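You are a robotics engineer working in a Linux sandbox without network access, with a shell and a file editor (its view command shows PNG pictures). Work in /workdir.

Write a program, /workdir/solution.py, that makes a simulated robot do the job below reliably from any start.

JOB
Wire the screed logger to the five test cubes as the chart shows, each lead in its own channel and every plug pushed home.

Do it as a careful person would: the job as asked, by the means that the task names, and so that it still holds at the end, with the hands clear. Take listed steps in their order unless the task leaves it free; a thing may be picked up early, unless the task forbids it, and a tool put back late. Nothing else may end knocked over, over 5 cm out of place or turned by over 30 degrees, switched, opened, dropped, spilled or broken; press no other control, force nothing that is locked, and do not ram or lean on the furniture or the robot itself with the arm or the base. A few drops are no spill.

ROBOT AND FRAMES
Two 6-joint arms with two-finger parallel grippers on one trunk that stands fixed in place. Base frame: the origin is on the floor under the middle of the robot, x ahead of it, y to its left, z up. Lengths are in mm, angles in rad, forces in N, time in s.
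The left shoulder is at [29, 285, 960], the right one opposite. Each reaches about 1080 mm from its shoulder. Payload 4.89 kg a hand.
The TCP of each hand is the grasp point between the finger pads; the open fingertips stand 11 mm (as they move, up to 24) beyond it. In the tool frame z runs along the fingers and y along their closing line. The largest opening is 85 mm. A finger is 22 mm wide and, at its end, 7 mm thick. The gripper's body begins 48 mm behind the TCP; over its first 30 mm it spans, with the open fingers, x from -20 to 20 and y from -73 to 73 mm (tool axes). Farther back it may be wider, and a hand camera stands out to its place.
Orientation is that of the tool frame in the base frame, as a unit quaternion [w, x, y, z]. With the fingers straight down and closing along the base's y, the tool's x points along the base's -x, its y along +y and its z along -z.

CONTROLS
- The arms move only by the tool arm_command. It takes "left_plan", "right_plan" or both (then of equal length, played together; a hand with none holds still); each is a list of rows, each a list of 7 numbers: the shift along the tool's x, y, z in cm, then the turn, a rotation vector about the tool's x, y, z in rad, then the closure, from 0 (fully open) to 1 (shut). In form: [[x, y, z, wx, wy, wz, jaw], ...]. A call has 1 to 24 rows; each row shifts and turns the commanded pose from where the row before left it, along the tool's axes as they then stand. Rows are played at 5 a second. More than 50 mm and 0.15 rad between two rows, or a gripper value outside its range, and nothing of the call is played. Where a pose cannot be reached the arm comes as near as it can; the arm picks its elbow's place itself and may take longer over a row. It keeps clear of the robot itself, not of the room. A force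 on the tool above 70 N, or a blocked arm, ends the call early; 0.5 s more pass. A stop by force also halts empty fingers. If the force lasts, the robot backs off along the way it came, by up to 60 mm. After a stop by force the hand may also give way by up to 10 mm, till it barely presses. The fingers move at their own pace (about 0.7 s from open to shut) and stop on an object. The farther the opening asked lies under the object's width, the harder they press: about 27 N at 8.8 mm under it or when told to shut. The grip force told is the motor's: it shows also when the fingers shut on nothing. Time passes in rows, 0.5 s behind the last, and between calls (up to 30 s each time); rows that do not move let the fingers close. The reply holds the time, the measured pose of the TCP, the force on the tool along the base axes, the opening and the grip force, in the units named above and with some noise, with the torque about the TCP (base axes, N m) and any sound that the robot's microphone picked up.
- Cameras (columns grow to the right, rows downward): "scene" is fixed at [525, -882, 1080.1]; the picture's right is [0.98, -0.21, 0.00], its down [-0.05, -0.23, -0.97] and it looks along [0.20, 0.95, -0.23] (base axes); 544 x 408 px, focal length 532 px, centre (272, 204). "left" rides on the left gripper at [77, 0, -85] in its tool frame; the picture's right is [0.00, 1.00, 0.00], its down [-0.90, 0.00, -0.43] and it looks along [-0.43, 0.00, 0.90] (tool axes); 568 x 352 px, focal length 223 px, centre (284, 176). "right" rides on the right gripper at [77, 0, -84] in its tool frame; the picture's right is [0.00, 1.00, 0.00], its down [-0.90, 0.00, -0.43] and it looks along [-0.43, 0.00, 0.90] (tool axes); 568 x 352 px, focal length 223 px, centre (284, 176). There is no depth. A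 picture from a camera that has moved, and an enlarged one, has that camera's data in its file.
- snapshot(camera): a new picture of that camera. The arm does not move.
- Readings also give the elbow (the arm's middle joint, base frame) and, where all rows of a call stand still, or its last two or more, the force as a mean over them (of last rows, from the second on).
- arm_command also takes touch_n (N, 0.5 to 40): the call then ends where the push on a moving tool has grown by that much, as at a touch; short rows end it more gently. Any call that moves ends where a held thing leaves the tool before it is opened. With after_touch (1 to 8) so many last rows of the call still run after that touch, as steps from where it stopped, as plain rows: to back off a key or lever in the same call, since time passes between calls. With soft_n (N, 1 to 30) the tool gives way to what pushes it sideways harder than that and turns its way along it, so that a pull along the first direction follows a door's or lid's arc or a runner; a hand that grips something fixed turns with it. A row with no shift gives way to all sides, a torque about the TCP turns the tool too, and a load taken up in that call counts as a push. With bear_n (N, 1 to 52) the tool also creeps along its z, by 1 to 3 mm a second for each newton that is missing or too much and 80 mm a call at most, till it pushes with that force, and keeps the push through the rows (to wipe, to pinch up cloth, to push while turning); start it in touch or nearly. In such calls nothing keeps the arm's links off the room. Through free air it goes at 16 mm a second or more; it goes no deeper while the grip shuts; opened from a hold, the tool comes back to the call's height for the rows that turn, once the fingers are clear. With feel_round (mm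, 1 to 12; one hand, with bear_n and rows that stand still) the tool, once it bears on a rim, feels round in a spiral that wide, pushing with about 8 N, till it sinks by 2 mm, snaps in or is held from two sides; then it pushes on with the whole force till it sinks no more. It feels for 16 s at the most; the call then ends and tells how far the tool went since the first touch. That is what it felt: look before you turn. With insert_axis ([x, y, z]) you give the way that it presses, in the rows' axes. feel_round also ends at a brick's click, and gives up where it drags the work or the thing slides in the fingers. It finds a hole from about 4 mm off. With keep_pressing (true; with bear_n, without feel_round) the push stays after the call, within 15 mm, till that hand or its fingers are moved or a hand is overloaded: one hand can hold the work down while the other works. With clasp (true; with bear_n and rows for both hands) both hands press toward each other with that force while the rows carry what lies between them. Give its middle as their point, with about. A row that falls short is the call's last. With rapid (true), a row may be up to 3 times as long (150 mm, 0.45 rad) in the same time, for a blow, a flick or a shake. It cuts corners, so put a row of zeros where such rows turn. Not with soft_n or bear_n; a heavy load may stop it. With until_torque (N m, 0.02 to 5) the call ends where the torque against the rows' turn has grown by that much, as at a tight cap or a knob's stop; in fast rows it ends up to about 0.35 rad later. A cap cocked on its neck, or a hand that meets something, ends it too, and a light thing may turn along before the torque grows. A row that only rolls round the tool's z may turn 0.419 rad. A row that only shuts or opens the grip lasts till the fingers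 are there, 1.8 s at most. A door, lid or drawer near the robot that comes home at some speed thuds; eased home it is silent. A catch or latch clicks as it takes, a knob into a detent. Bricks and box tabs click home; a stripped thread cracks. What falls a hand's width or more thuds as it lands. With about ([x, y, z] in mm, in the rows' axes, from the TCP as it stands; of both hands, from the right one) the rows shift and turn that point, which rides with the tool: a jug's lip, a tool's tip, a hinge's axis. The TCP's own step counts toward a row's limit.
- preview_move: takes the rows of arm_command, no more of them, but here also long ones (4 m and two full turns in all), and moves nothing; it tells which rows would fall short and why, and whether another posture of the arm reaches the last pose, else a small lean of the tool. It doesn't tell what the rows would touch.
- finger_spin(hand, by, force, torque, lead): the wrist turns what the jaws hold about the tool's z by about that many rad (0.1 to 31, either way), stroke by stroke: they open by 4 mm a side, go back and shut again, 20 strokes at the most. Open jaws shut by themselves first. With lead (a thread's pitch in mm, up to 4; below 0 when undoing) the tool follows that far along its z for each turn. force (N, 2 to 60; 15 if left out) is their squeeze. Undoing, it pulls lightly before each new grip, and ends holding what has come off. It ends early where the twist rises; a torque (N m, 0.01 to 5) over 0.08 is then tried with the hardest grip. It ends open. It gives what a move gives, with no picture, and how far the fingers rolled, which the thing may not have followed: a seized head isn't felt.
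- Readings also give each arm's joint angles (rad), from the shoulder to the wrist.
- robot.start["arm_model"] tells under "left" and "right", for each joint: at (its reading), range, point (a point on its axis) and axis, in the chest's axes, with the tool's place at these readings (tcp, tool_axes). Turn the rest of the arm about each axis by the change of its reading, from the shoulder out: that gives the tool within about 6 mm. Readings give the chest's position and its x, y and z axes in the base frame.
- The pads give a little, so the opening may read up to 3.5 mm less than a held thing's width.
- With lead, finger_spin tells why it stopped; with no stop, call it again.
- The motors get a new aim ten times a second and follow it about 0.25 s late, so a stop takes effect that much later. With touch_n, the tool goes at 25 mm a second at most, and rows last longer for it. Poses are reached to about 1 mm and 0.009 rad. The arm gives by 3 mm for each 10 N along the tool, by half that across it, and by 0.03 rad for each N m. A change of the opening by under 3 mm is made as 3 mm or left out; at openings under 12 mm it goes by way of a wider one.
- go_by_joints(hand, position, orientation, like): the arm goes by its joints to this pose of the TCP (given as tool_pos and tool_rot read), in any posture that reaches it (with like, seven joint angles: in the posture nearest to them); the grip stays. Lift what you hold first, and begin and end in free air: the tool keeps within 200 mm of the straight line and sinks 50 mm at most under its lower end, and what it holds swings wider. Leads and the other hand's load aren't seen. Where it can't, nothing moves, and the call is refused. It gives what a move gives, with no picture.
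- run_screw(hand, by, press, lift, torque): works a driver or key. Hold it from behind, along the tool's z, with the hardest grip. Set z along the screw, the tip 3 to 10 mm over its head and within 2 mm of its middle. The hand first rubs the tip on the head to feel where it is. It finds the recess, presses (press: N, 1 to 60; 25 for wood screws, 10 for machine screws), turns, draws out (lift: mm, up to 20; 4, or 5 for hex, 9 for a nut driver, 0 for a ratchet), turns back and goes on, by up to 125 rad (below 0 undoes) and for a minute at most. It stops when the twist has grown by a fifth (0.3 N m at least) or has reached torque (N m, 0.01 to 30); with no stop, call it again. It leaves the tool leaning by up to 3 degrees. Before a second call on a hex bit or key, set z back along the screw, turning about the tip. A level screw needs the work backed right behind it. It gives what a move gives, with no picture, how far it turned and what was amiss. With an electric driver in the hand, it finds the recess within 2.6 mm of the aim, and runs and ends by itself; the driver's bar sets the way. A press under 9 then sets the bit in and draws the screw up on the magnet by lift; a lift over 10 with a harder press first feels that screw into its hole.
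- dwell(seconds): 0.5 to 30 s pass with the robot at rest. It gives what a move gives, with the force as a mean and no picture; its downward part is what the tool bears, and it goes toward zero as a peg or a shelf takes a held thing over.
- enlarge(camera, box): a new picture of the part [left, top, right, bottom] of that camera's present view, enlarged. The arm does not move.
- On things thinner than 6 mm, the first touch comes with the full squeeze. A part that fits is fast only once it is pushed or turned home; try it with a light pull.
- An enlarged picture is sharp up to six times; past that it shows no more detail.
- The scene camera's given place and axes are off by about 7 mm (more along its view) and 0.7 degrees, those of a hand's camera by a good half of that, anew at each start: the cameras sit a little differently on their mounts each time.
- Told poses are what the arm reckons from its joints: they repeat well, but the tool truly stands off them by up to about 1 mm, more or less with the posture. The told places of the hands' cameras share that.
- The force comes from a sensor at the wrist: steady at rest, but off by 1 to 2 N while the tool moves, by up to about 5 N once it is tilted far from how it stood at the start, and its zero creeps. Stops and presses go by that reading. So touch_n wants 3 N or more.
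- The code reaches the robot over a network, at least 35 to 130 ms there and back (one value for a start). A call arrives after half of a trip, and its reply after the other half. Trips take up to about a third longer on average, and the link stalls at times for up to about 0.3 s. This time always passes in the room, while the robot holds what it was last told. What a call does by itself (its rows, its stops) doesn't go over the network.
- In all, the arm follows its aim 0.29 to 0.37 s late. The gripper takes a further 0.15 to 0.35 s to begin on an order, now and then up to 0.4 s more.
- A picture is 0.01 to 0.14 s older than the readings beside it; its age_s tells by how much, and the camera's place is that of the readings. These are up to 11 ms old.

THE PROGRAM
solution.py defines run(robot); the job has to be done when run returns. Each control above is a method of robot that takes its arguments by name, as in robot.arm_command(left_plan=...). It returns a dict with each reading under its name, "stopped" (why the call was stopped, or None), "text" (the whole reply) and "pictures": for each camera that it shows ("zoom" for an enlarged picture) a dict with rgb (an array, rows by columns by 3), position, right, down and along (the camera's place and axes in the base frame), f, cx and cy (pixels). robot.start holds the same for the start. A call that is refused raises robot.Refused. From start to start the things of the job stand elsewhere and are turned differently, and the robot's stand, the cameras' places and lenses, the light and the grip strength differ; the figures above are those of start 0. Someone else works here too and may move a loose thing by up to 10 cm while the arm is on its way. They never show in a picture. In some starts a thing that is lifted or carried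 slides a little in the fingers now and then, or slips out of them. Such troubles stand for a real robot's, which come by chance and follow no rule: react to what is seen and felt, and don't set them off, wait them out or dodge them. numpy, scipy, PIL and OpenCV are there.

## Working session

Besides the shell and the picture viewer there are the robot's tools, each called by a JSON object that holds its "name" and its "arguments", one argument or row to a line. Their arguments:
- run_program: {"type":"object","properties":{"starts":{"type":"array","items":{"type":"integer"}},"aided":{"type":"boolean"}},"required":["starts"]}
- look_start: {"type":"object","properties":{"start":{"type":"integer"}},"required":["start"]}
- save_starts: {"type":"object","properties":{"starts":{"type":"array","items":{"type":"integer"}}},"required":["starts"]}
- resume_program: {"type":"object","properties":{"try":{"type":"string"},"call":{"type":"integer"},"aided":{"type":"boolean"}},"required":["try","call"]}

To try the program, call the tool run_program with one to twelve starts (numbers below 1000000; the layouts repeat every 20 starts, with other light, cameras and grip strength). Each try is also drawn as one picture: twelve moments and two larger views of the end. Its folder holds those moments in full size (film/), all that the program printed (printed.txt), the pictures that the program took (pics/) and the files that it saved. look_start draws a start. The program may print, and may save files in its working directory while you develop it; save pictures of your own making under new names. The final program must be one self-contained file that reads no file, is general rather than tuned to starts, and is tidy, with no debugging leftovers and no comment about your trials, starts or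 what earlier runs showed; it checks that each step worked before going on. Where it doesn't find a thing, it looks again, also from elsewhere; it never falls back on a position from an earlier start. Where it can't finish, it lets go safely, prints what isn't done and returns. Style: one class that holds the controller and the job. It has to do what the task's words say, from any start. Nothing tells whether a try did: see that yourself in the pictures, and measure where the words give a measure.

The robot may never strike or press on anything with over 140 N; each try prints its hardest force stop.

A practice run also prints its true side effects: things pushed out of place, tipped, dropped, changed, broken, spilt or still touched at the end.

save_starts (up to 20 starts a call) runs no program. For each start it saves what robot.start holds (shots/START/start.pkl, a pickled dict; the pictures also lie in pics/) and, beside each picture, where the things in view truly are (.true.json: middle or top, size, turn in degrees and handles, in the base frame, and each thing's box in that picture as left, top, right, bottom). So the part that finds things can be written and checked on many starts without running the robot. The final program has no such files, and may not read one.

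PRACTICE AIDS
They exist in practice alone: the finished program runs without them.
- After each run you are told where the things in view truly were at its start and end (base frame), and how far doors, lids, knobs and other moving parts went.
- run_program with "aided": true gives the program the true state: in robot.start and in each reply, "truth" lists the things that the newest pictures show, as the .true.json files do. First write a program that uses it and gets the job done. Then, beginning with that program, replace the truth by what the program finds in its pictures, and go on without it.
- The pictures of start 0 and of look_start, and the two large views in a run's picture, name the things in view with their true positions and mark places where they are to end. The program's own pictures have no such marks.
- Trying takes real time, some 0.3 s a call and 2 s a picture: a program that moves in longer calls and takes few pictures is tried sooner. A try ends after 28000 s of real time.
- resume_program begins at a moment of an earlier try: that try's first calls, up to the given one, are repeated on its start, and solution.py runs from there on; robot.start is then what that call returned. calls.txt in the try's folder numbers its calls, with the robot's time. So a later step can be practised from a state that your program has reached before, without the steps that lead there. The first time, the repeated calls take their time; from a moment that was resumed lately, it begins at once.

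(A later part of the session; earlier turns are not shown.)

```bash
            pose = pose - np.linalg.solve(slopes.T @ (slopes * weights[:, None]) + np.diag(1 / np.square(spread)),
                                          slopes.T @ (weights * miss) + (pose - prior) / np.square(spread))
    return pose, float(np.mean(clear & (np.abs(misses(pose)) < 0.25)))


EOF
cat > dev/lib.py <<'EOF'
import sys,pickle,glob,time
sys.path.insert(0,'/workdir/dev')
from show import mont
exec(''.join(open(f).read() for f in sorted(glob.glob('/workdir/src/[abc]_*.py'))))
np.set_printoptions(precision=2,suppress=True,linewidth=200)
def mkview(p,hand,err=np.zeros(6)):
    v=SimpleNamespace(hand=hand,rgb=np.asarray(p['rgb'],np.float32),told_place=np.array(p['position']),told_axes=Rotation.from_matrix(np.stack([p['right'],p['down'],p['along']],1)).as_matrix(),f=p['f'],centre=np.array([p['cx'],p['cy']])-.5,shades=None,smooth=None)
    mount(v,err); return v
def draw_plug(v,pose,colour=None,im=None):
    if im is None: im=np.clip(v.rgb,0,255).astype(np.uint8).copy()
    pts,n,b=plug_outline(v,pose)
    for u in project(v,plug_points(pose,np.r_[pts,[[PIN_END,0,0]]])): cv2.circle(im,(int(u[0]*8),int(u[1]*8)),6,(255,0,255),-1,cv2.LINE_AA,3)
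    return im
EOF
cat > dev/t3.py <<'EOF'
from lib import *
for s in range(10):
    t0=time.time()
    d=pickle.load(open(f'/workdir/runs/007_start{s}/data.pkl','rb'))
    V={k:mkview(v[0],k.split('_')[0]) for k,v in d.items() if '_' in k}
    C=pair_collars(V['left_over'],V['right_over'])
    mid=np.median(C,0)
    ch=[match_socket(V[h+'_over'],mid,0,'channels',(300,15),1.0) for h in SIDE]
    m=cross_rays([(V[h+'_over'],c[0]) for h,c in zip(SIDE,ch)])
    P=np.array(list(C)+[m+[0,38*k,0] for k in (2,1,0,-1,-2)]); P0=P.copy()
    for search in (14,4):
        S=[]
        for k,v in V.items():
            if 'cal' in k or 'over' in k:
                for i,X in enumerate(P):
                    p,sc=match_socket(v,X,0,'collar' if i<5 else 'disc',search)
                    if sc>.8: S.append((v,i,project(v,p)))
        M,P,r=adjust_cameras(S,P)
        for v in V.values(): mount(v,M[v.hand])
    print(s,len(C),[round(c[1],2) for c in ch],'rough err',np.abs(P-P0).max(0),'res',round(r,2),'z',P[:,2].mean().round(2),M['left'][:3],M['right'][:3],round(time.time()-t0,1))
    rows=[read_chart(V[h+'_chartz']) for h in SIDE]
    labs=[];yaws=[]
    for X in P[:5]:
        vs=[v for k,v in V.items() if ('lab' in k or 'cal3' in k) and in_picture(v,project(v,face_grid(X,0,np.array([-38,38.]),np.array([-40,40.])))).all()]
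        v=min(vs,key=lambda v:pixel_size(v,X)); yaw=face_yaw(v,X); yaws.append(yaw); labs.append(read_label(v,X,yaw))
    print('   yaws',np.degrees(yaws),'dx',P[:5,0]-P[5:,0].mean(),[r and ([c[0] for c,_ in r], all(labs) and match_words([w for _,w in r],labs)) for r in rows])
    if s==1: print(np.array([[n[0]@l[0] for l in labs] for _,n in rows[0]]))
    bench=P[:,2].mean()-35; errs=[]; fp=[]
    for c in COLOURS:
        T=[t for t in d['truth'] if t['name']==c+' plug']
        F=[f for h in SIDE for f in find_plugs(V[h+'_top'],bench,c,lambda p:mid[0]-300<p[0]<mid[0] and -450<p[1]-m[1]<520)]
        for t in T:
            a=np.radians(t['yaw']+90); ctr=np.array(t['centre'])-2*frame(a)[:,0]
            f=[f for f in F if np.linalg.norm(f[1]-ctr)<8]
            errs.append(f'{c[0]}{max(x[0] for x in f):.2f}/{min(np.linalg.norm(x[1]-ctr) for x in f):.0f}/{min(abs(np.degrees(wrap(x[2]-a))) for x in f):.0f}' if f else c+' MISS')
        fp+=[(c,round(f[0],2),f[1]) for f in F if all(np.linalg.norm(f[1]-t['centre'])>10 for t in T)]
    print('   ',' '.join(errs),'FP',fp,round(time.time()-t0,1))
EOF
cd dev; python3 t3.py
```

```text
0 5 [0.93, 0.94] rough err [6.29 3.75 3.67] res 0.37 z 774.89 [-4.04 -5.92  9.2 ] [-1.71  5.61  0.5 ] 2.0
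   yaws [ 0.51  0.04  0.54  0.31 -4.36] dx [-0.57 -0.48 -0.36  0.02 -2.08] [(['r', 'y', 'b', 'g', 'w'], (0, 1, 4, 2, 3)), (['r', 'y', 'b', 'g', 'w'], (0, 1, 4, 2, 3))]
    r0.91/1/0 r0.93/1/1 y0.95/1/0 y0.98/1/2 b0.82/2/3 b0.80/1/1 g0.89/1/0 g0.84/1/0 w1.00/1/1 w0.99/1/1 FP [('red', 0.7, array([691.85,  59.03, 746.89])), ('red', 0.69, array([700.49, 117.16, 746.89])), ('red', 0.52, array([610.32, 138.72, 746.89])), ('red', 0.68, array([690.2 ,  55.67, 746.89])), ('yellow', 0.67, array([723.05, 243.51, 746.89])), ('yellow', 0.67, array([744.26, 183.79, 746.89])), ('yellow', 0.62, array([740.35, 181.43, 746.89])), ('blue', 0.63, array([ 683.38, -346.24,  746.89])), ('blue', 0.6, array([ 682.1 , -287.8 ,  746.89])), ('green', 0.69, array([ 731.41, -102.88,  746.89])), ('green', 0.68, array([740.26, -42.01, 746.89])), ('green', 0.64, array([ 728.28, -105.36,  746.89])), ('green', 0.62, array([739.3 , -43.05, 746.89])), ('white', 0.54, array([831.42, 219.3 , 746.89])), ('white', 0.75, array([ 822.99, -149.58,  746.89]))] 4.1
1 5 [0.95, 0.92] rough err [2.55 2.43 2.53] res 0.37 z 774.13 [ 0.29 -2.87 -2.2 ] [ 1.8  -3.29 -1.19] 1.5
   yaws [-0.23  0.39 -0.11  0.78  0.25] dx [-0.52 -0.27 -0.32  0.02  0.12] [(['r', 'y', 'b', 'g', 'w'], (0, 1, 4, 2, 3)), (['r', 'y', 'b', 'g', 'w'], (0, 1, 4, 2, 3))]
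[[ 0.98 -0.    0.16 -0.02 -0.03]
 [-0.02  0.96  0.19 -0.09 -0.03]
 [-0.04 -0.03 -0.17  0.18  0.98]
 [ 0.18  0.23  0.97 -0.04 -0.19]
 [ 0.01 -0.07  0.02  0.94  0.13]]
    r0.87/2/2 r0.92/2/2 y0.82/4/2 y0.88/3/1 b0.92/2/0 b0.88/2/2 g0.91/2/1 g0.93/1/1 w1.00/1/1 w1.00/2/2 FP [('red', 0.66, array([641.99, 155.86, 746.13])), ('red', 0.63, array([646.45,  98.28, 746.13])), ('red', 0.61, array([550.13,  97.95, 746.13])), ('red', 0.72, array([646.5 ,  96.15, 746.13])), ('red', 0.5, array([624.22,  78.07, 746.13])), ('yellow', 0.64, array([692.28, 260.28, 746.13])), ('yellow', 0.64, array([702.88, 320.65, 746.13])), ('blue', 0.72, array([ 674.78, -233.77,  746.13])), ('blue', 0.57, array([ 594.93, -221.45,  746.13])), ('blue', 0.66, array([ 675.19, -235.85,  746.13])), ('blue', 0.65, array([ 693.74, -301.39,  746.13])), ('blue', 0.5, array([ 598.69, -221.61,  746.13])), ('blue', 0.5, array([ 622.01, -216.3 ,  746.13])), ('green', 0.68, array([679.1 , -57.38, 746.13])), ('green', 0.61, array([686.71,   5.32, 746.13])), ('green', 0.68, array([678.28, -59.48, 746.13])), ('green', 0.66, array([685.05,   1.88, 746.13])), ('white', 0.67, array([826.12,  -0.61, 746.13])), ('white', 0.69, array([ 823.66, -105.42,  746.13])), ('white', 0.62, array([ 821.8 , -309.43,  746.13]))] 3.7
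2 5 [0.9, 0.93] rough err [5.71 2.16 4.86] res 0.55 z 776.04 [-0.59 -1.96  0.98] [1.82 0.88 3.5 ] 1.7
   yaws [-0.29 -0.31 -0.22 -0.08 -0.31] dx [ 0.37  0.3   0.12 -0.6  -0.75] [(['r', 'y', 'b', 'g', 'w'], None), (['r', 'y', 'b', 'g', 'w'], None)]
    r0.95/2/0 r0.96/1/0 y0.79/2/5 y0.94/2/2 b0.84/1/1 blue MISS g0.94/2/1 g0.90/3/1 w0.99/2/1 w0.99/2/1 FP [('red', 0.72, array([739.44,  83.6 , 748.04])), ('red', 0.7, array([733.5 , 142.68, 748.04])), ('red', 0.71, array([769.63, 140.28, 748.04])), ('red', 0.68, array([733.32, 140.85, 748.04])), ('red', 0.54, array([708.73, 145.86, 748.04])), ('red', 0.53, array([709.94,  56.68, 748.04])), ('yellow', 0.68, array([703.04, 280.51, 748.04])), ('yellow', 0.67, array([705.95, 342.37, 748.04])), ('yellow', 0.56, array([613.81, 353.57, 748.04])), ('yellow', 0.52, array([667.96, 361.93, 748.04])), ('blue', 0.67, array([ 749.13, -277.47,  748.04])), ('blue', 0.65, array([ 767.68, -337.23,  748.04])), ('blue', 0.56, array([ 785.25, -329.54,  748.04])), ('green', 0.7, array([752.51, -57.99, 748.04])), ('green', 0.67, array([742.14,   1.88, 748.04])), ('green', 0.63, array([750.04, -63.48, 748.04])), ('green', 0.63, array([741.36,  -2.36, 748.04])), ('white', 0.76, array([826.23,   0.02, 748.04])), ('white', 0.68, array([822.37, 209.12, 748.04])), ('white', 0.76, array([821.93, -94.62, 748.04])), ('white', 0.63, array([810.56, -64.54, 748.04])), ('white', 0.6, array([ 826.02, -308.33,  748.04]))] 3.9
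3 5 [0.95, 0.95] rough err [2.65 4.86 4.38] res 0.36 z 775.11 [ 4.13  1.67 -1.57] [ 3.6   2.09 -1.38] 2.1
   yaws [-0.44 -1.05  0.23 -0.69  0.6 ] dx [ 0.31  0.33  0.05 -0.43 -0.63] [(['r', 'y', 'b', 'g', 'w'], (0, 1, 4, 2, 3)), (['r', 'y', 'b', 'g', 'w'], (0, 1, 4, 2, 3))]
    r0.92/0/1 r0.89/0/1 y0.89/2/0 y0.87/3/0 b0.79/2/4 b0.77/1/2 g0.87/1/1 g0.86/1/1 w0.96/1/1 w0.99/0/1 FP [('red', 0.69, array([771.61,  91.36, 747.11])), ('red', 0.61, array([735.94, 150.47, 747.11])), ('red', 0.61, array([769.27,  86.97, 747.11])), ('red', 0.56, array([732.44, 143.66, 747.11])), ('blue', 0.65, array([ 740.9 , -234.34,  747.11])), ('blue', 0.62, array([ 738.37, -297.43,  747.11])), ('blue', 0.59, array([ 741.98, -237.93,  747.11])), ('green', 0.58, array([772.15,  42.36, 747.11])), ('green', 0.51, array([717.12, 103.69, 747.11])), ('green', 0.5, array([689.07,  91.92, 747.11])), ('white', 0.74, array([872.46, -79.47, 747.11])), ('white', 0.72, array([864.22, 275.39, 747.11])), ('white', 0.59, array([853.58, 213.36, 747.11])), ('white', 0.76, array([ 856.09, -404.04,  747.11])), ('white', 0.74, array([863.35, -19.63, 747.11])), ('white', 0.69, array([ 877.38, -374.36,  747.11])), ('white', 0.52, array([866.74, -80.79, 747.11]))] 4.3
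4 5 [0.93, 0.96] rough err [8.24 2.74 6.39] res 0.32 z 774.5 [ 1.12 -1.29 -2.51] [ 0.38 -0.84  2.47] 2.0
   yaws [0.31 0.76 0.78 0.44 0.28] dx [-0.65 -0.53 -0.44  0.23 -3.82] [(['r', 'y', 'b', 'g', 'w'], None), (['r', 'y', 'b', 'g', 'w'], None)]
    r0.94/1/2 r0.91/1/1 y0.93/2/3 y0.98/2/0 blue MISS b0.72/3/0 g0.84/1/4 g0.79/1/2 w1.00/1/1 w1.00/1/1 FP [('red', 0.68, array([734.84,  23.65, 746.5 ])), ('red', 0.62, array([743.77,  86.47, 746.5 ])), ('red', 0.72, array([742.14,  82.68, 746.5 ])), ('red', 0.68, array([730.93,  19.49, 746.5 ])), ('yellow', 0.65, array([749.68, 262.12, 746.5 ])), ('yellow', 0.64, array([739.3 , 199.04, 746.5 ])), ('blue', 0.53, array([ 774.2 , -457.46,  746.5 ])), ('green', 0.68, array([792.74, -98.56, 746.5 ])), ('green', 0.5, array([796.86, -35.11, 746.5 ])), ('green', 0.63, array([784.17, -40.71, 746.5 ])), ('green', 0.61, array([793.97, -99.46, 746.5 ])), ('green', 0.57, array([ 788.92, -104.48,  746.5 ])), ('white', 0.74, array([872.79, 270.76, 746.5 ])), ('white', 0.74, array([865.54, 298.8 , 746.5 ])), ('white', 0.66, array([880.63, -82.63, 746.5 ])), ('white', 0.65, array([857.41, -12.13, 746.5 ])), ('white', 0.56, array([801.53, 233.27, 746.5 ])), ('white', 0.71, array([873.99, -79.25, 746.5 ])), ('white', 0.65, array([ 888.15, -450.52,  746.5 ])), ('white', 0.63, array([ 864.94, -150.19,  746.5 ])), ('white', 0.6, array([ 831.23, -108.15,  746.5 ])), ('white', 0.59, array([ 652.98, -502.12,  746.5 ])), ('white', 0.58, array([ 889.07, -385.09,  746.5 ]))] 4.3
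5 5 [0.92, 0.95] rough err [5.17 4.39 6.42] res 0.55 z 774.89 [ 1.52 -1.23  0.37] [-2.29 -3.12 -2.8 ] 1.9
   yaws [-0.09  0.11 -0.06 -1.31 -3.27] dx [ 0.15  0.13  0.31 -0.48 -8.8 ] [(['r', 'y', 'b', 'g', 'w'], (0, 1, 4, 2, 3)), (['r', 'y', 'b', 'g', 'w'], (0, 1, 4, 2, 3))]
    r0.93/0/0 r0.96/0/1 y0.98/2/1 y0.99/3/1 b0.85/2/0 b0.82/3/0 g0.95/1/1 g0.94/1/2 w1.00/2/0 w1.00/2/0 FP [('red', 0.72, array([704.88, 195.73, 746.89])), ('red', 0.68, array([731.22, 252.91, 746.89])), ('red', 0.63, array([625.14, 272.18, 746.89])), ('red', 0.62, array([637.44, 291.22, 746.89])), ('red', 0.61, array([678.09, 304.44, 746.89])), ('red', 0.55, array([613.58, 239.25, 746.89])), ('yellow', 0.67, array([690.67, 340.67, 746.89])), ('yellow', 0.65, array([715.3 , 277.36, 746.89])), ('yellow', 0.58, array([686.13, 334.83, 746.89])), ('yellow', 0.56, array([612.55, 315.86, 746.89])), ('yellow', 0.55, array([645.25, 333.82, 746.89])), ('yellow', 0.53, array([617.04, 320.37, 746.89])), ('blue', 0.65, array([ 688.59, -240.26,  746.89])), ('blue', 0.65, array([ 709.48, -186.  ,  746.89])), ('green', 0.7, array([725.17,  65.29, 746.89])), ('green', 0.67, array([743.88, 124.1 , 746.89])), ('green', 0.66, array([723.61,  63.59, 746.89])), ('green', 0.64, array([741.84, 122.67, 746.89])), ('green', 0.52, array([693.46,  54.39, 746.89])), ('white', 0.73, array([824.14,  73.26, 746.89])), ('white', 0.73, array([823.  , 283.91, 746.89])), ('white', 0.7, array([824.38, -10.93, 746.89])), ('white', 0.64, array([ 820.71, -219.51,  746.89]))] 4.1
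6 5 [0.96, 0.96] rough err [3.01 1.16 2.56] res 0.45 z 773.47 [0.38 2.16 3.93] [-1.8   1.48  2.78] 1.8
   yaws [ 0.51  0.39  0.19 -0.07 -2.44] dx [ 0.03  0.18  0.05 -0.24 -5.  ] [(['r', 'y', 'b', 'g', 'w'], None), (['r', 'y', 'b', 'g', 'w'], None)]
    r0.93/3/2 r0.83/2/0 y0.90/3/1 y0.96/2/2 b0.85/5/1 b0.74/4/1 g0.88/2/1 g0.86/3/0 w1.00/2/3 w1.00/3/0 FP [('red', 0.69, array([708.  , -25.31, 745.47])), ('red', 0.68, array([676.6 ,  28.96, 745.47])), ('red', 0.66, array([707.73, -27.52, 745.47])), ('red', 0.54, array([619.69, -77.28, 745.47])), ('red', 0.53, array([615.3 ,  16.85, 745.47])), ('yellow', 0.68, array([670.91, 200.9 , 745.47])), ('yellow', 0.66, array([695.46, 259.56, 745.47])), ('blue', 0.66, array([ 661.65, -377.94,  745.47])), ('blue', 0.59, array([ 686.02, -436.07,  745.47])), ('green', 0.69, array([ 691.31, -125.91,  745.47])), ('green', 0.65, array([717.12, -72.64, 745.47])), ('green', 0.64, array([ 687.19, -127.48,  745.47])), ('green', 0.62, array([714.6 , -70.34, 745.47])), ('white', 0.65, array([ 694.82, -257.6 ,  745.47])), ('white', 0.78, array([ 824.78, -154.02,  745.47]))] 4.0
7 5 [0.95, 0.91] rough err [17.78  7.62  8.06] res 0.38 z 774.45 [4.43 6.42 7.12] [-1.31 -0.25 -2.09] 1.8
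   yaws [-0.21 -0.42 -0.27 -0.33  0.04] dx [-0.46 -0.4  -0.4   0.09  0.24] [(['r', 'y', 'b', 'g', 'w'], (0, 1, 4, 2, 3)), (['r', 'y', 'b', 'g', 'w'], (0, 1, 4, 2, 3))]
    r0.71/1/4 r0.95/2/2 y0.74/2/2 y0.84/2/1 b0.78/1/1 b0.74/1/1 g0.94/1/1 g0.90/1/0 w1.00/1/2 w0.99/2/2 FP [('red', 0.71, array([797.48, 198.59, 746.45])), ('red', 0.62, array([790.49, 261.61, 746.45])), ('red', 0.53, array([773.13, 267.69, 746.45])), ('red', 0.5, array([774.91, 179.45, 746.45])), ('yellow', 0.67, array([785.24, 427.08, 746.45])), ('yellow', 0.62, array([689.31, 456.98, 746.45])), ('yellow', 0.59, array([751.  , 459.84, 746.45])), ('yellow', 0.58, array([752.37, 458.31, 746.45])), ('yellow', 0.52, array([739.81, 361.41, 746.45])), ('blue', 0.61, array([ 703.99, -221.11,  746.45])), ('blue', 0.6, array([ 718.71, -279.12,  746.45])), ('green', 0.7, array([731.74, -36.02, 746.45])), ('green', 0.68, array([752.65,  33.  , 746.45])), ('green', 0.64, array([729.76, -39.83, 746.45])), ('green', 0.6, array([751.59,  28.58, 746.45])), ('white', 0.75, array([865.44, 332.6 , 746.45])), ('white', 0.68, array([828.72, 331.01, 746.45])), ('white', 0.67, array([874.23, -52.61, 746.45])), ('white', 0.55, array([872.35, 266.8 , 746.45])), ('white', 0.75, array([862.94,  30.92, 746.45])), ('white', 0.75, array([ 862.58, -348.05,  746.45])), ('white', 0.72, array([ 875.55, -317.8 ,  746.45])), ('white', 0.67, array([807.65,  12.42, 746.45])), ('white', 0.54, array([866.59, -32.66, 746.45]))] 4.1
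8 5 [0.95, 0.92] rough err [9.22 7.23 7.93] res 0.33 z 775.05 [ 0.91 -0.14 -5.38] [ 5.87  1.2  -6.59] 2.0
   yaws [-0.39 -0.07 -0.   -0.46  0.01] dx [ 0.06  0.06  0.06 -0.57 -0.88] [(['r', 'y', 'b', 'g', 'w'], (0, 1, 4, 2, 3)), (['r', 'y', 'b', 'g', 'w'], (0, 1, 4, 2, 3))]
    r0.95/1/0 r0.99/1/0 y0.86/4/0 yellow MISS b0.78/2/2 b0.76/2/5 g0.98/1/1 g0.92/1/0 w1.00/1/1 w1.00/1/1 FP [('red', 0.67, array([764.66, 144.75, 747.05])), ('red', 0.67, array([791.33,  90.14, 747.05])), ('red', 0.65, array([767.29, 143.59, 747.05])), ('red', 0.61, array([789.67,  85.08, 747.05])), ('yellow', 0.58, array([783.95, 213.56, 747.05])), ('blue', 0.62, array([ 792.13, -250.48,  747.05])), ('blue', 0.55, array([ 748.48, -191.89,  747.05])), ('blue', 0.58, array([ 765.56, -306.24,  747.05])), ('blue', 0.57, array([ 791.62, -251.96,  747.05])), ('blue', 0.54, array([ 771.97, -224.23,  747.05])), ('blue', 0.5, array([ 773.5 , -226.88,  747.05])), ('green', 0.64, array([779.05,  36.59, 747.05])), ('green', 0.52, array([783.17, -25.39, 747.05])), ('green', 0.65, array([780.32,  36.22, 747.05])), ('green', 0.62, array([787.17, -26.04, 747.05])), ('white', 0.72, array([862.48, 267.01, 747.05])), ('white', 0.68, array([868.59, -74.88, 747.05])), ('white', 0.61, array([896.33, 222.51, 747.05])), ('white', 0.59, array([820.99, 193.06, 747.05])), ('white', 0.53, array([872.48, -14.29, 747.05])), ('white', 0.71, array([854.5 , -63.52, 747.05])), ('white', 0.68, array([ 864.24, -398.36,  747.05])), ('white', 0.65, array([833.56, -47.28, 747.05])), ('white', 0.55, array([ 884.92, -462.67,  747.05]))] 4.4
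9 5 [0.94, 0.9] rough err [10.42  3.26  6.47] res 0.48 z 775.65 [0.32 2.25 4.89] [-2.76 -1.37 -0.33] 1.9
   yaws [ 3.33  0.1  -0.35  0.18  0.59] dx [-10.4   -0.32  -0.35  -0.08  -0.  ] [(['w', 'r', 'y', 'b', 'g'], None), (['w', 'r', 'y', 'b', 'g'], None)]
    r0.98/3/1 r0.98/2/1 y0.97/3/2 y0.94/3/5 b0.79/3/1 blue MISS g0.95/2/2 g0.92/2/2 w0.99/2/2 w1.00/2/1 FP [('red', 0.7, array([739.69, 136.36, 747.65])), ('red', 0.68, array([722.76, 195.18, 747.65])), ('red', 0.68, array([722.92, 193.52, 747.65])), ('red', 0.65, array([738.67, 132.31, 747.65])), ('red', 0.59, array([735.97, 129.93, 747.65])), ('red', 0.54, array([672.69, 200.47, 747.65])), ('red', 0.54, array([640.69, 189.62, 747.65])), ('yellow', 0.67, array([780.89, 301.91, 747.65])), ('yellow', 0.66, array([752.9 , 355.64, 747.65])), ('blue', 0.58, array([ 843.06, -217.53,  747.65])), ('blue', 0.6, array([ 805.17, -228.26,  747.65])), ('blue', 0.59, array([ 802.86, -290.1 ,  747.65])), ('green', 0.66, array([751.87,  68.79, 747.65])), ('green', 0.58, array([774.78,  12.24, 747.65])), ('green', 0.58, array([774.82,  12.77, 747.65])), ('green', 0.64, array([776.21,  11.27, 747.65])), ('green', 0.58, array([748.16,  66.04, 747.65])), ('white', 0.69, array([873.01, 342.16, 747.65])), ('white', 0.63, array([852.99, 266.32, 747.65])), ('white', 0.63, array([828.74, 310.36, 747.65])), ('white', 0.61, array([812.46,  18.28, 747.65])), ('white', 0.59, array([791.36, 293.2 , 747.65])), ('white', 0.55, array([864.98,  42.8 , 747.65])), ('white', 0.66, array([835.7 ,  11.28, 747.65])), ('white', 0.65, array([867.28, -32.5 , 747.65])), ('white', 0.64, array([876.58,  37.12, 747.65])), ('white', 0.63, array([802.61,  -0.83, 747.65])), ('white', 0.62, array([ 821.11, -245.04,  747.65]))] 4.2
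```

```bash
cd /workdir; ls; ls src dev runs; cat src/a_geo.py
```

```text
dev
pics
runs
shots
solution.py
src
start0
tmp
dev:
base.py
kin.py
lib.py
m1.py
mont.py
show.py
t1.py
t2.py
t3.py
vis.py

runs:
002_start1
003_start0
004_start0
005_start0
006_start0
007_start0
007_start1
007_start2
007_start3
007_start4
007_start5
007_start6
007_start7
007_start8
007_start9
008_start0

src:
a_geo.py
b_sock.py
c_plug.py
"""Wire the screed logger to the five test cubes as the chart shows.

The hand cameras are calibrated on the sockets, the chart is matched to the cube labels, and
then one plug after another is found, gripped from above, lined up by sight and pushed home.
Lengths are in mm and angles in rad; a plug's place is the middle of its barrel.
"""
import itertools
from types import SimpleNamespace

import cv2
import numpy as np
from scipy.optimize import least_squares, linear_sum_assignment
from scipy.spatial.transform import Rotation

UP = np.array([0.0, 0.0, 1.0])
SIDE = {"left": 1, "right": -1}
COLOURS = ("red", "yellow", "blue", "green", "white")

# The gripper.
WIDEST = 85.0
FINGER_REACH, FINGER_HALF_WIDTH, FINGER_THICKNESS = 24.0, 11.0, 7.0
CAMERA_PLACE = np.array([77.0, 0.0, -85.0])

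# A plug: its outline as (place along the axis, radius), with the pin at the positive end.
BARREL = ((-15.0, 6.0), (-14.0, 6.9), (14.4, 6.9), (15.0, 6.3))
BOOT = ((-25.0, 2.55), (-15.0, 4.15))
PLUG_RADIUS, BARREL_END, PIN_END = 7.0, 15.0, 29.0
CORD_LENGTH = 330.0

# The sockets and what carries them.
SOCKET_HEIGHT, CHANNEL_PITCH = 35.0, 38.0
RIM_RADIUS, DISC_RADIUS, COLLAR_RADIUS = 2.6, 9.0, 15.0
CUBE_SIZE, LOGGER_HEIGHT = 71.0, 90.0


# ---------------------------------------------------------------- geometry

def unit(v):
    return v / np.linalg.norm(v, axis=-1, keepdims=True)


def wrap(angle):
    return (angle + np.pi) % (2 * np.pi) - np.pi


def span(low, high, step):
    return np.arange(low, high + step / 2, step)


def frame(yaw, pitch=0.0):
    """Axes (ahead, left, up) of a thing that is turned by yaw and has its nose up by pitch."""
    yaw, pitch = np.broadcast_arrays(yaw, pitch)
    cy, sy, cp, sp = np.cos(yaw), np.sin(yaw), np.cos(pitch), np.sin(pitch)
    columns = (cy * cp, sy * cp, sp), (-sy, cy, 0 * cy), (-cy * sp, -sy * sp, cp)
    return np.stack([np.stack(column, -1) for column in columns], -1)


def heading(axis):
    """The yaw and pitch of a direction."""
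    return np.arctan2(axis[1], axis[0]), np.arctan2(axis[2], np.hypot(axis[0], axis[1]))


def hand_axes(yaw, tilt, roll=0.0):
    """Tool axes with the fingers down, leaning ahead by tilt, and the camera behind them."""
    return frame(yaw, tilt) @ np.diag([-1.0, 1.0, -1.0]) @ frame(roll)


def face_grid(centre, yaw, across, up):
    """Points of an upright face, laid out as one who stands before it sees them."""
    return centre - across[None, :, None] * frame(yaw)[:, 1] + up[:, None, None] * UP


def lattice(*ranges):
    return np.stack(np.meshgrid(*ranges, indexing="ij"), -1).reshape(-1, len(ranges))


def mount(view, error):
    """Correct the told place and axes of a view by its camera's mounting error."""
    view.place = view.told_place + view.told_axes @ error[:3]
    view.axes = view.told_axes @ Rotation.from_rotvec(error[3:]).as_matrix()


def project(view, points):
    local = (points - view.place) @ view.axes
    return view.centre + view.f * local[..., :2] / np.maximum(local[..., 2:], 1e-3)


def ray(view, pixels):
    flat = (np.asarray(pixels, float) - view.centre) / view.f
    return unit(np.concatenate([flat, np.ones_like(flat[..., :1])], -1) @ view.axes.T)


def at_height(view, pixels, z):
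    direction = ray(view, pixels)
    return view.place + direction * (z - view.place[2]) / np.minimum(direction[..., 2:], -1e-3)


def in_picture(view, pixels, margin=1):
    size = np.array(view.rgb.shape[1::-1])
    return np.all((pixels >= margin) & (pixels <= size - 1 - margin), axis=-1)


def pick(image, pixels):
    """Values of an image between its pixels; zero outside it."""
    count = pixels.size // 2
    maps = np.resize(pixels.astype(np.float32), (count // 512 + 1, 512, 2))
    values = cv2.remap(image, maps, None, cv2.INTER_LINEAR)
    return values.reshape(-1, *image.shape[2:])[:count].reshape(pixels.shape[:-1] + image.shape[2:])


def pixel_size(view, point):
    return np.linalg.norm(point - view.place) / view.f


def cross_rays(sights, prior=None, spread=None):
    """The point nearest to the rays from views through points, drawn toward a prior."""
    matrix, vector = np.zeros((3, 3)), np.zeros(3)
    for view, point in sights:
        direction = unit(point - view.place)
        weight = (np.eye(3) - np.outer(direction, direction)) / 0.15 ** 2
        matrix, vector = matrix + weight, vector + weight @ view.place
    if prior is not None:
        weight = np.diag(1 / np.square(spread))
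        matrix, vector = matrix + weight, vector + weight @ prior
    return np.linalg.solve(matrix, vector)


def peak(values, index):
    """The place of a maximum between the samples."""
    if not 0 < index < len(values) - 1:
        return float(index)
    before, top, after = values[index - 1:index + 2]
    return index + 0.5 * (before - after) / min(before - 2 * top + after, -1e-9)


def local_maxima(image, size, floor):
    rows, columns = np.nonzero((image == cv2.dilate(image, np.ones((size, size)))) & (image > floor))
    return np.stack([columns, rows], 1)[np.argsort(-image[rows, columns])]


def blur(image, sigma):
    return cv2.GaussianBlur(image, (0, 0), sigma)
```

```bash
cd /workdir; cat src/b_sock.py
```

```text
# ---------------------------------------------------------------- sockets

def match_socket(view, guess, yaw, kind, search, step=0.5):
    """Find a socket's "collar", "disc" or "rim", or all five "channels", on the face through
    guess. Gives the point and the score of the match."""
    if not in_picture(view, project(view, guess), 6):
        return guess, 0.0
    half = {"collar": 19.0, "disc": 13.0, "rim": 5.0, "channels": 13.0}[kind]
    offsets = np.arange(-2, 3) * CHANNEL_PITCH if kind == "channels" else np.zeros(1)
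    wide, high = np.broadcast_to(search, 2)
    half_wide = half + offsets[-1]
    grid = face_grid(guess, yaw, span(-half_wide - wide, half_wide + wide, step),
                     -span(-half - high, half + high, step))
    red, green, blue = np.moveaxis(pick(view.rgb, project(view, grid)), -1, 0)
    across, up = np.meshgrid(span(-half_wide, half_wide, step), span(-half, half, step))
    radius = np.min([np.hypot(across - offset, up) for offset in offsets], axis=0)
    soft = max(step, pixel_size(view, guess))

    def disc(size):
        return 0.5 - 0.5 * np.tanh((radius - size) / soft)

    if kind == "collar":
        image, template = red - (green + blue) / 2, disc(COLLAR_RADIUS) - disc(DISC_RADIUS)
    elif kind == "rim":
        grey = np.minimum(np.minimum(red, green), blue)
        image = cv2.morphologyEx(grey, cv2.MORPH_TOPHAT, np.ones((round(1.6 / step),) * 2))
        template = disc(RIM_RADIUS + 0.35) - disc(RIM_RADIUS - 0.35)
    else:
        image, template = green - 0.6 * red, -disc(DISC_RADIUS)
    scores = cv2.matchTemplate(image, template.astype(np.float32), cv2.TM_CCOEFF_NORMED)
    row, column = np.unravel_index(scores.argmax(), scores.shape)
    if not (0 < row < scores.shape[0] - 1 and 0 < column < scores.shape[1] - 1):
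        return guess, 0.0
    across, up = peak(scores[row], column) * step - wide, high - peak(scores[:, column], row) * step
    return guess - across * frame(yaw)[:, 1] + up * UP, float(scores[row, column])


def find_collars(view):
    """Rough places of the cubes' orange collars in a view; their size gives the distance."""
    red, green, blue = np.moveaxis(view.rgb, -1, 0)
    orange = blur((red - green - 2 * np.maximum(0, blue - green)) / (red + 30), 3)
    found = []
    for pixel in local_maxima(orange, 13, 0.08)[:40]:
        direction = ray(view, pixel)
        if direction[0] < 0.2 or any(np.linalg.norm(project(view, p) - pixel) < 12 for p in found):
            continue
        point, score = max((match_socket(view, view.place + direction * distance, 0.0, "collar", 12, 1.0)
                            for distance in np.geomspace(180, 800, 30)), key=lambda match: match[1])
        if score > 0.85 and all(np.linalg.norm(project(view, p) - project(view, point)) > 6 for p in found):
            found.append(point)
    return found


def pair_collars(first, second):
    """Places of the collars that two views show, from left to right."""
    ones, others = find_collars(first), find_collars(second)
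    if not ones or not others:
        return []
    gaps = np.linalg.norm((np.array(ones)[:, None] - np.array(others)) * [0.5, 1, 0.5], axis=-1)
    pairs = [(i, j) for i, j in zip(*linear_sum_assignment(np.minimum(gaps, 50))) if gaps[i, j] < 50]
    if not pairs:
        return []
    places = [cross_rays([(first, ones[i]), (second, others[j])]) for i, j in pairs]
    height = np.median(places, axis=0)[2]
    for view, points, paired in zip((first, second), (ones, others), zip(*pairs)):
        places += [at_height(view, project(view, point), height) for i, point in enumerate(points)
                   if i not in paired and abs(point[2] - height) < 45]
    return sorted((p for p in places if abs(p[2] - height) < 15), key=lambda p: -p[1])


def face_yaw(view, socket):
    """The turn of a cube's face: that at which its edges and its label lie level."""
    yaws = np.radians(span(-40, 40, 0.5))
    sharpness = []
    for yaw in yaws:
        grid = face_grid(socket, yaw, span(-31, 31, 0.5), span(-40, 40, 0.25))
        profile = pick(view.rgb, project(view, grid)).mean(axis=(1, 2))
        sharpness.append(np.sum(np.diff(profile) ** 2))
    return yaws[0] + peak(sharpness, int(np.argmax(sharpness))) * (yaws[1] - yaws[0])


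def adjust_cameras(sights, points):
    """Fit both cameras' mounting errors and the points to sights (view, point's index, pixel)."""
    hands = np.array([list(SIDE).index(view.hand) for view, _, _ in sights])
    indices = np.array([index for _, index, _ in sights])
    places = np.array([view.told_place for view, _, _ in sights])
    axes = np.array([view.told_axes for view, _, _ in sights])
    bearings = np.array([(pixel - view.centre) / view.f for view, _, pixel in sights])
    spread = np.r_[np.tile([3.5, 3.5, 3.5, 0.006, 0.006, 0.006], 2), np.full(points.size, 30.0)]
    start = np.r_[np.zeros(12), points.ravel()]

    def residuals(x):
        errors, fitted = x[:12].reshape(2, 6), x[12:].reshape(-1, 3)
        local = np.einsum("nij,ni->nj", axes, fitted[indices] - places) - errors[hands, :3]
        local = Rotation.from_rotvec(-errors[hands, 3:]).apply(local)
        return np.r_[(local[:, :2] / local[:, 2:] - bearings).ravel() / 0.001, (x - start) / spread]

    fit = least_squares(residuals, start, loss="soft_l1", x_scale=spread)
    return dict(zip(SIDE, fit.x[:12].reshape(2, 6))), fit.x[12:].reshape(-1, 3), np.median(np.abs(fit.fun))


# ---------------------------------------------------------------- chart and labels

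def tint(rgb, colour):
    """How strongly the pixels have one of the four hues, from 0 to 1."""
    red, green, blue = np.moveaxis(rgb, -1, 0)
    excess = {"red": (red - np.maximum(green, blue) - np.abs(green - blue)) / 0.4,
              "yellow": (np.minimum(red, green) - blue - np.abs(red - 1.15 * green)) / 0.35,
              "blue": (blue - np.maximum(red, green)) / 0.32,
              "green": (green - np.maximum(red, blue)) / 0.3}[colour]
    return np.clip(excess / (rgb.max(axis=-1) + 15), 0, 1)


def balanced(view):
    """The picture without its colour cast, taking the most common colour for grey."""
    pixels = view.rgb[::3, ::3].reshape(-1, 3)
    top, bottom = pixels.max(axis=1), pixels.min(axis=1)
    greys = pixels[(top > 60) & (top < 250) & (top - bottom < 0.25 * top)]
    if len(greys) < 200:
        return view.rgb
    cast = np.median(greys / greys.mean(axis=1, keepdims=True), axis=0)
    return (view.rgb / cast).astype(np.float32)


def chart_bars(view):
    """The two ends of each coloured bar of the chart, as pixels: the reader's left one first."""
    rgb, choices = balanced(view), []
    for colour in COLOURS[:4]:
        count, labels, stats, _ = cv2.connectedComponentsWithStats((tint(rgb, colour) > 0.5).astype(np.uint8))
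        bars = []
        for label in np.argsort(-stats[1:, cv2.CC_STAT_AREA])[:6] + 1:
            pixels = np.argwhere(labels == label)[:, ::-1].astype(float)
            if len(pixels) < 30:
                continue
            spreads, directions = np.linalg.eigh(np.cov(pixels.T))
            if spreads[1] > 25 * spreads[0]:
                half = directions[:, 1] * np.sqrt(3 * spreads[1])
                ends = [pixels.mean(axis=0) - half, pixels.mean(axis=0) + half]
                bars.append(sorted(ends, key=lambda end: -ray(view, end)[1]))
        choices.append(bars)

    def disorder(bars):
        bars = np.array(bars)
        along = bars[:, 1] - bars[:, 0]
        length = np.linalg.norm(along, axis=1).mean()
        return (along.std(axis=0).sum() + (bars.mean(axis=1) @ unit(along[0])).std()) / length

    best = min(itertools.product(*choices), key=disorder, default=None)
    return dict(zip(COLOURS, np.array(best))) if best and disorder(best) < 0.3 else None


def word_shape(grey, least):
    """The dark lettering in a crop, scaled to a fixed box, and its width over its height."""
    paper = cv2.morphologyEx(grey, cv2.MORPH_CLOSE, np.ones((len(grey) // 2,) * 2))
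    ink = 1 - grey / np.maximum(paper, 1)
    _, labels, stats, _ = cv2.connectedComponentsWithStats((ink > 0.5 * np.percentile(ink, 98)).astype(np.uint8))
    left, top, width, height = stats[1:, :4].T
    letters = (height > least) & (top > 0) & (top + height < len(grey))
    letters &= (left > 0) & (left + width < grey.shape[1])
    if not letters.any():
        return None
    box = ink[top[letters].min():(top + height)[letters].max(), left[letters].min():(left + width)[letters].max()]
    shape = blur(cv2.resize(box, (120, 20), interpolation=cv2.INTER_AREA), 1.0)
    return unit((shape - shape.mean()).ravel()), box.shape[1] / box.shape[0]


def read_chart(view):
    """The chart's rows from the top down, each as a colour and the shape of its cube's name."""
    bars = chart_bars(view)
    if bars is None:
        return None
    order = sorted(bars, key=lambda colour: -ray(view, bars[colour].mean(axis=0))[2])
    ends = np.array([bars[colour] for colour in order]).reshape(-1, 2)
    length, pitch, best = 240, 64, None
    for gap in range(5):
        flat = np.array([(x, (row + 1) * pitch) for row in range(5) if row != gap for x in (0, length)], float)
        warp = cv2.findHomography(flat, ends)[0]
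        misfit = np.abs(cv2.perspectiveTransform(flat[None], warp)[0] - ends).max()
        if misfit > 0.03 * np.linalg.norm(ends[1] - ends[0]):
            continue
        sheet = cv2.warpPerspective(view.rgb.mean(axis=-1), warp, (int(2.15 * length), 6 * pitch),
                                    flags=cv2.INTER_LINEAR | cv2.WARP_INVERSE_MAP)
        middle = (gap + 1) * pitch
        profile = np.percentile(sheet[middle - 16:middle + 17, 10:length - 10], 75, axis=1)
        outline = profile[13:20].min() - max(profile[:13].min(), profile[20:].min())
        if best is None or outline > best[0]:
            best = outline, gap, sheet
    if best is None:
        return None
    _, gap, sheet = best
    order.insert(gap, "white")
    words = [word_shape(sheet[row * pitch + 24:row * pitch + 94, length + 6:], 12) for row in range(5)]
    return list(zip(order, words)) if all(words) else None


def read_label(view, socket, yaw):
    grid = face_grid(socket, yaw, span(-34, 34, 0.25), -span(-32, -17, 0.25))
    return word_shape(pick(view.rgb, project(view, grid)).mean(axis=-1), 14)


def match_words(names, labels):
    """Which label goes with each name, or None where that is in doubt."""
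    scores = np.array([[name[0] @ label[0] for label in labels] for name in names])
    totals = sorted((scores[range(5), order].sum(), order) for order in itertools.permutations(range(5)))
    order = totals[-1][1]
    return order if totals[-1][0] - totals[-2][0] > 0.2 and scores[range(5), order].min() > 0.4 else None
```

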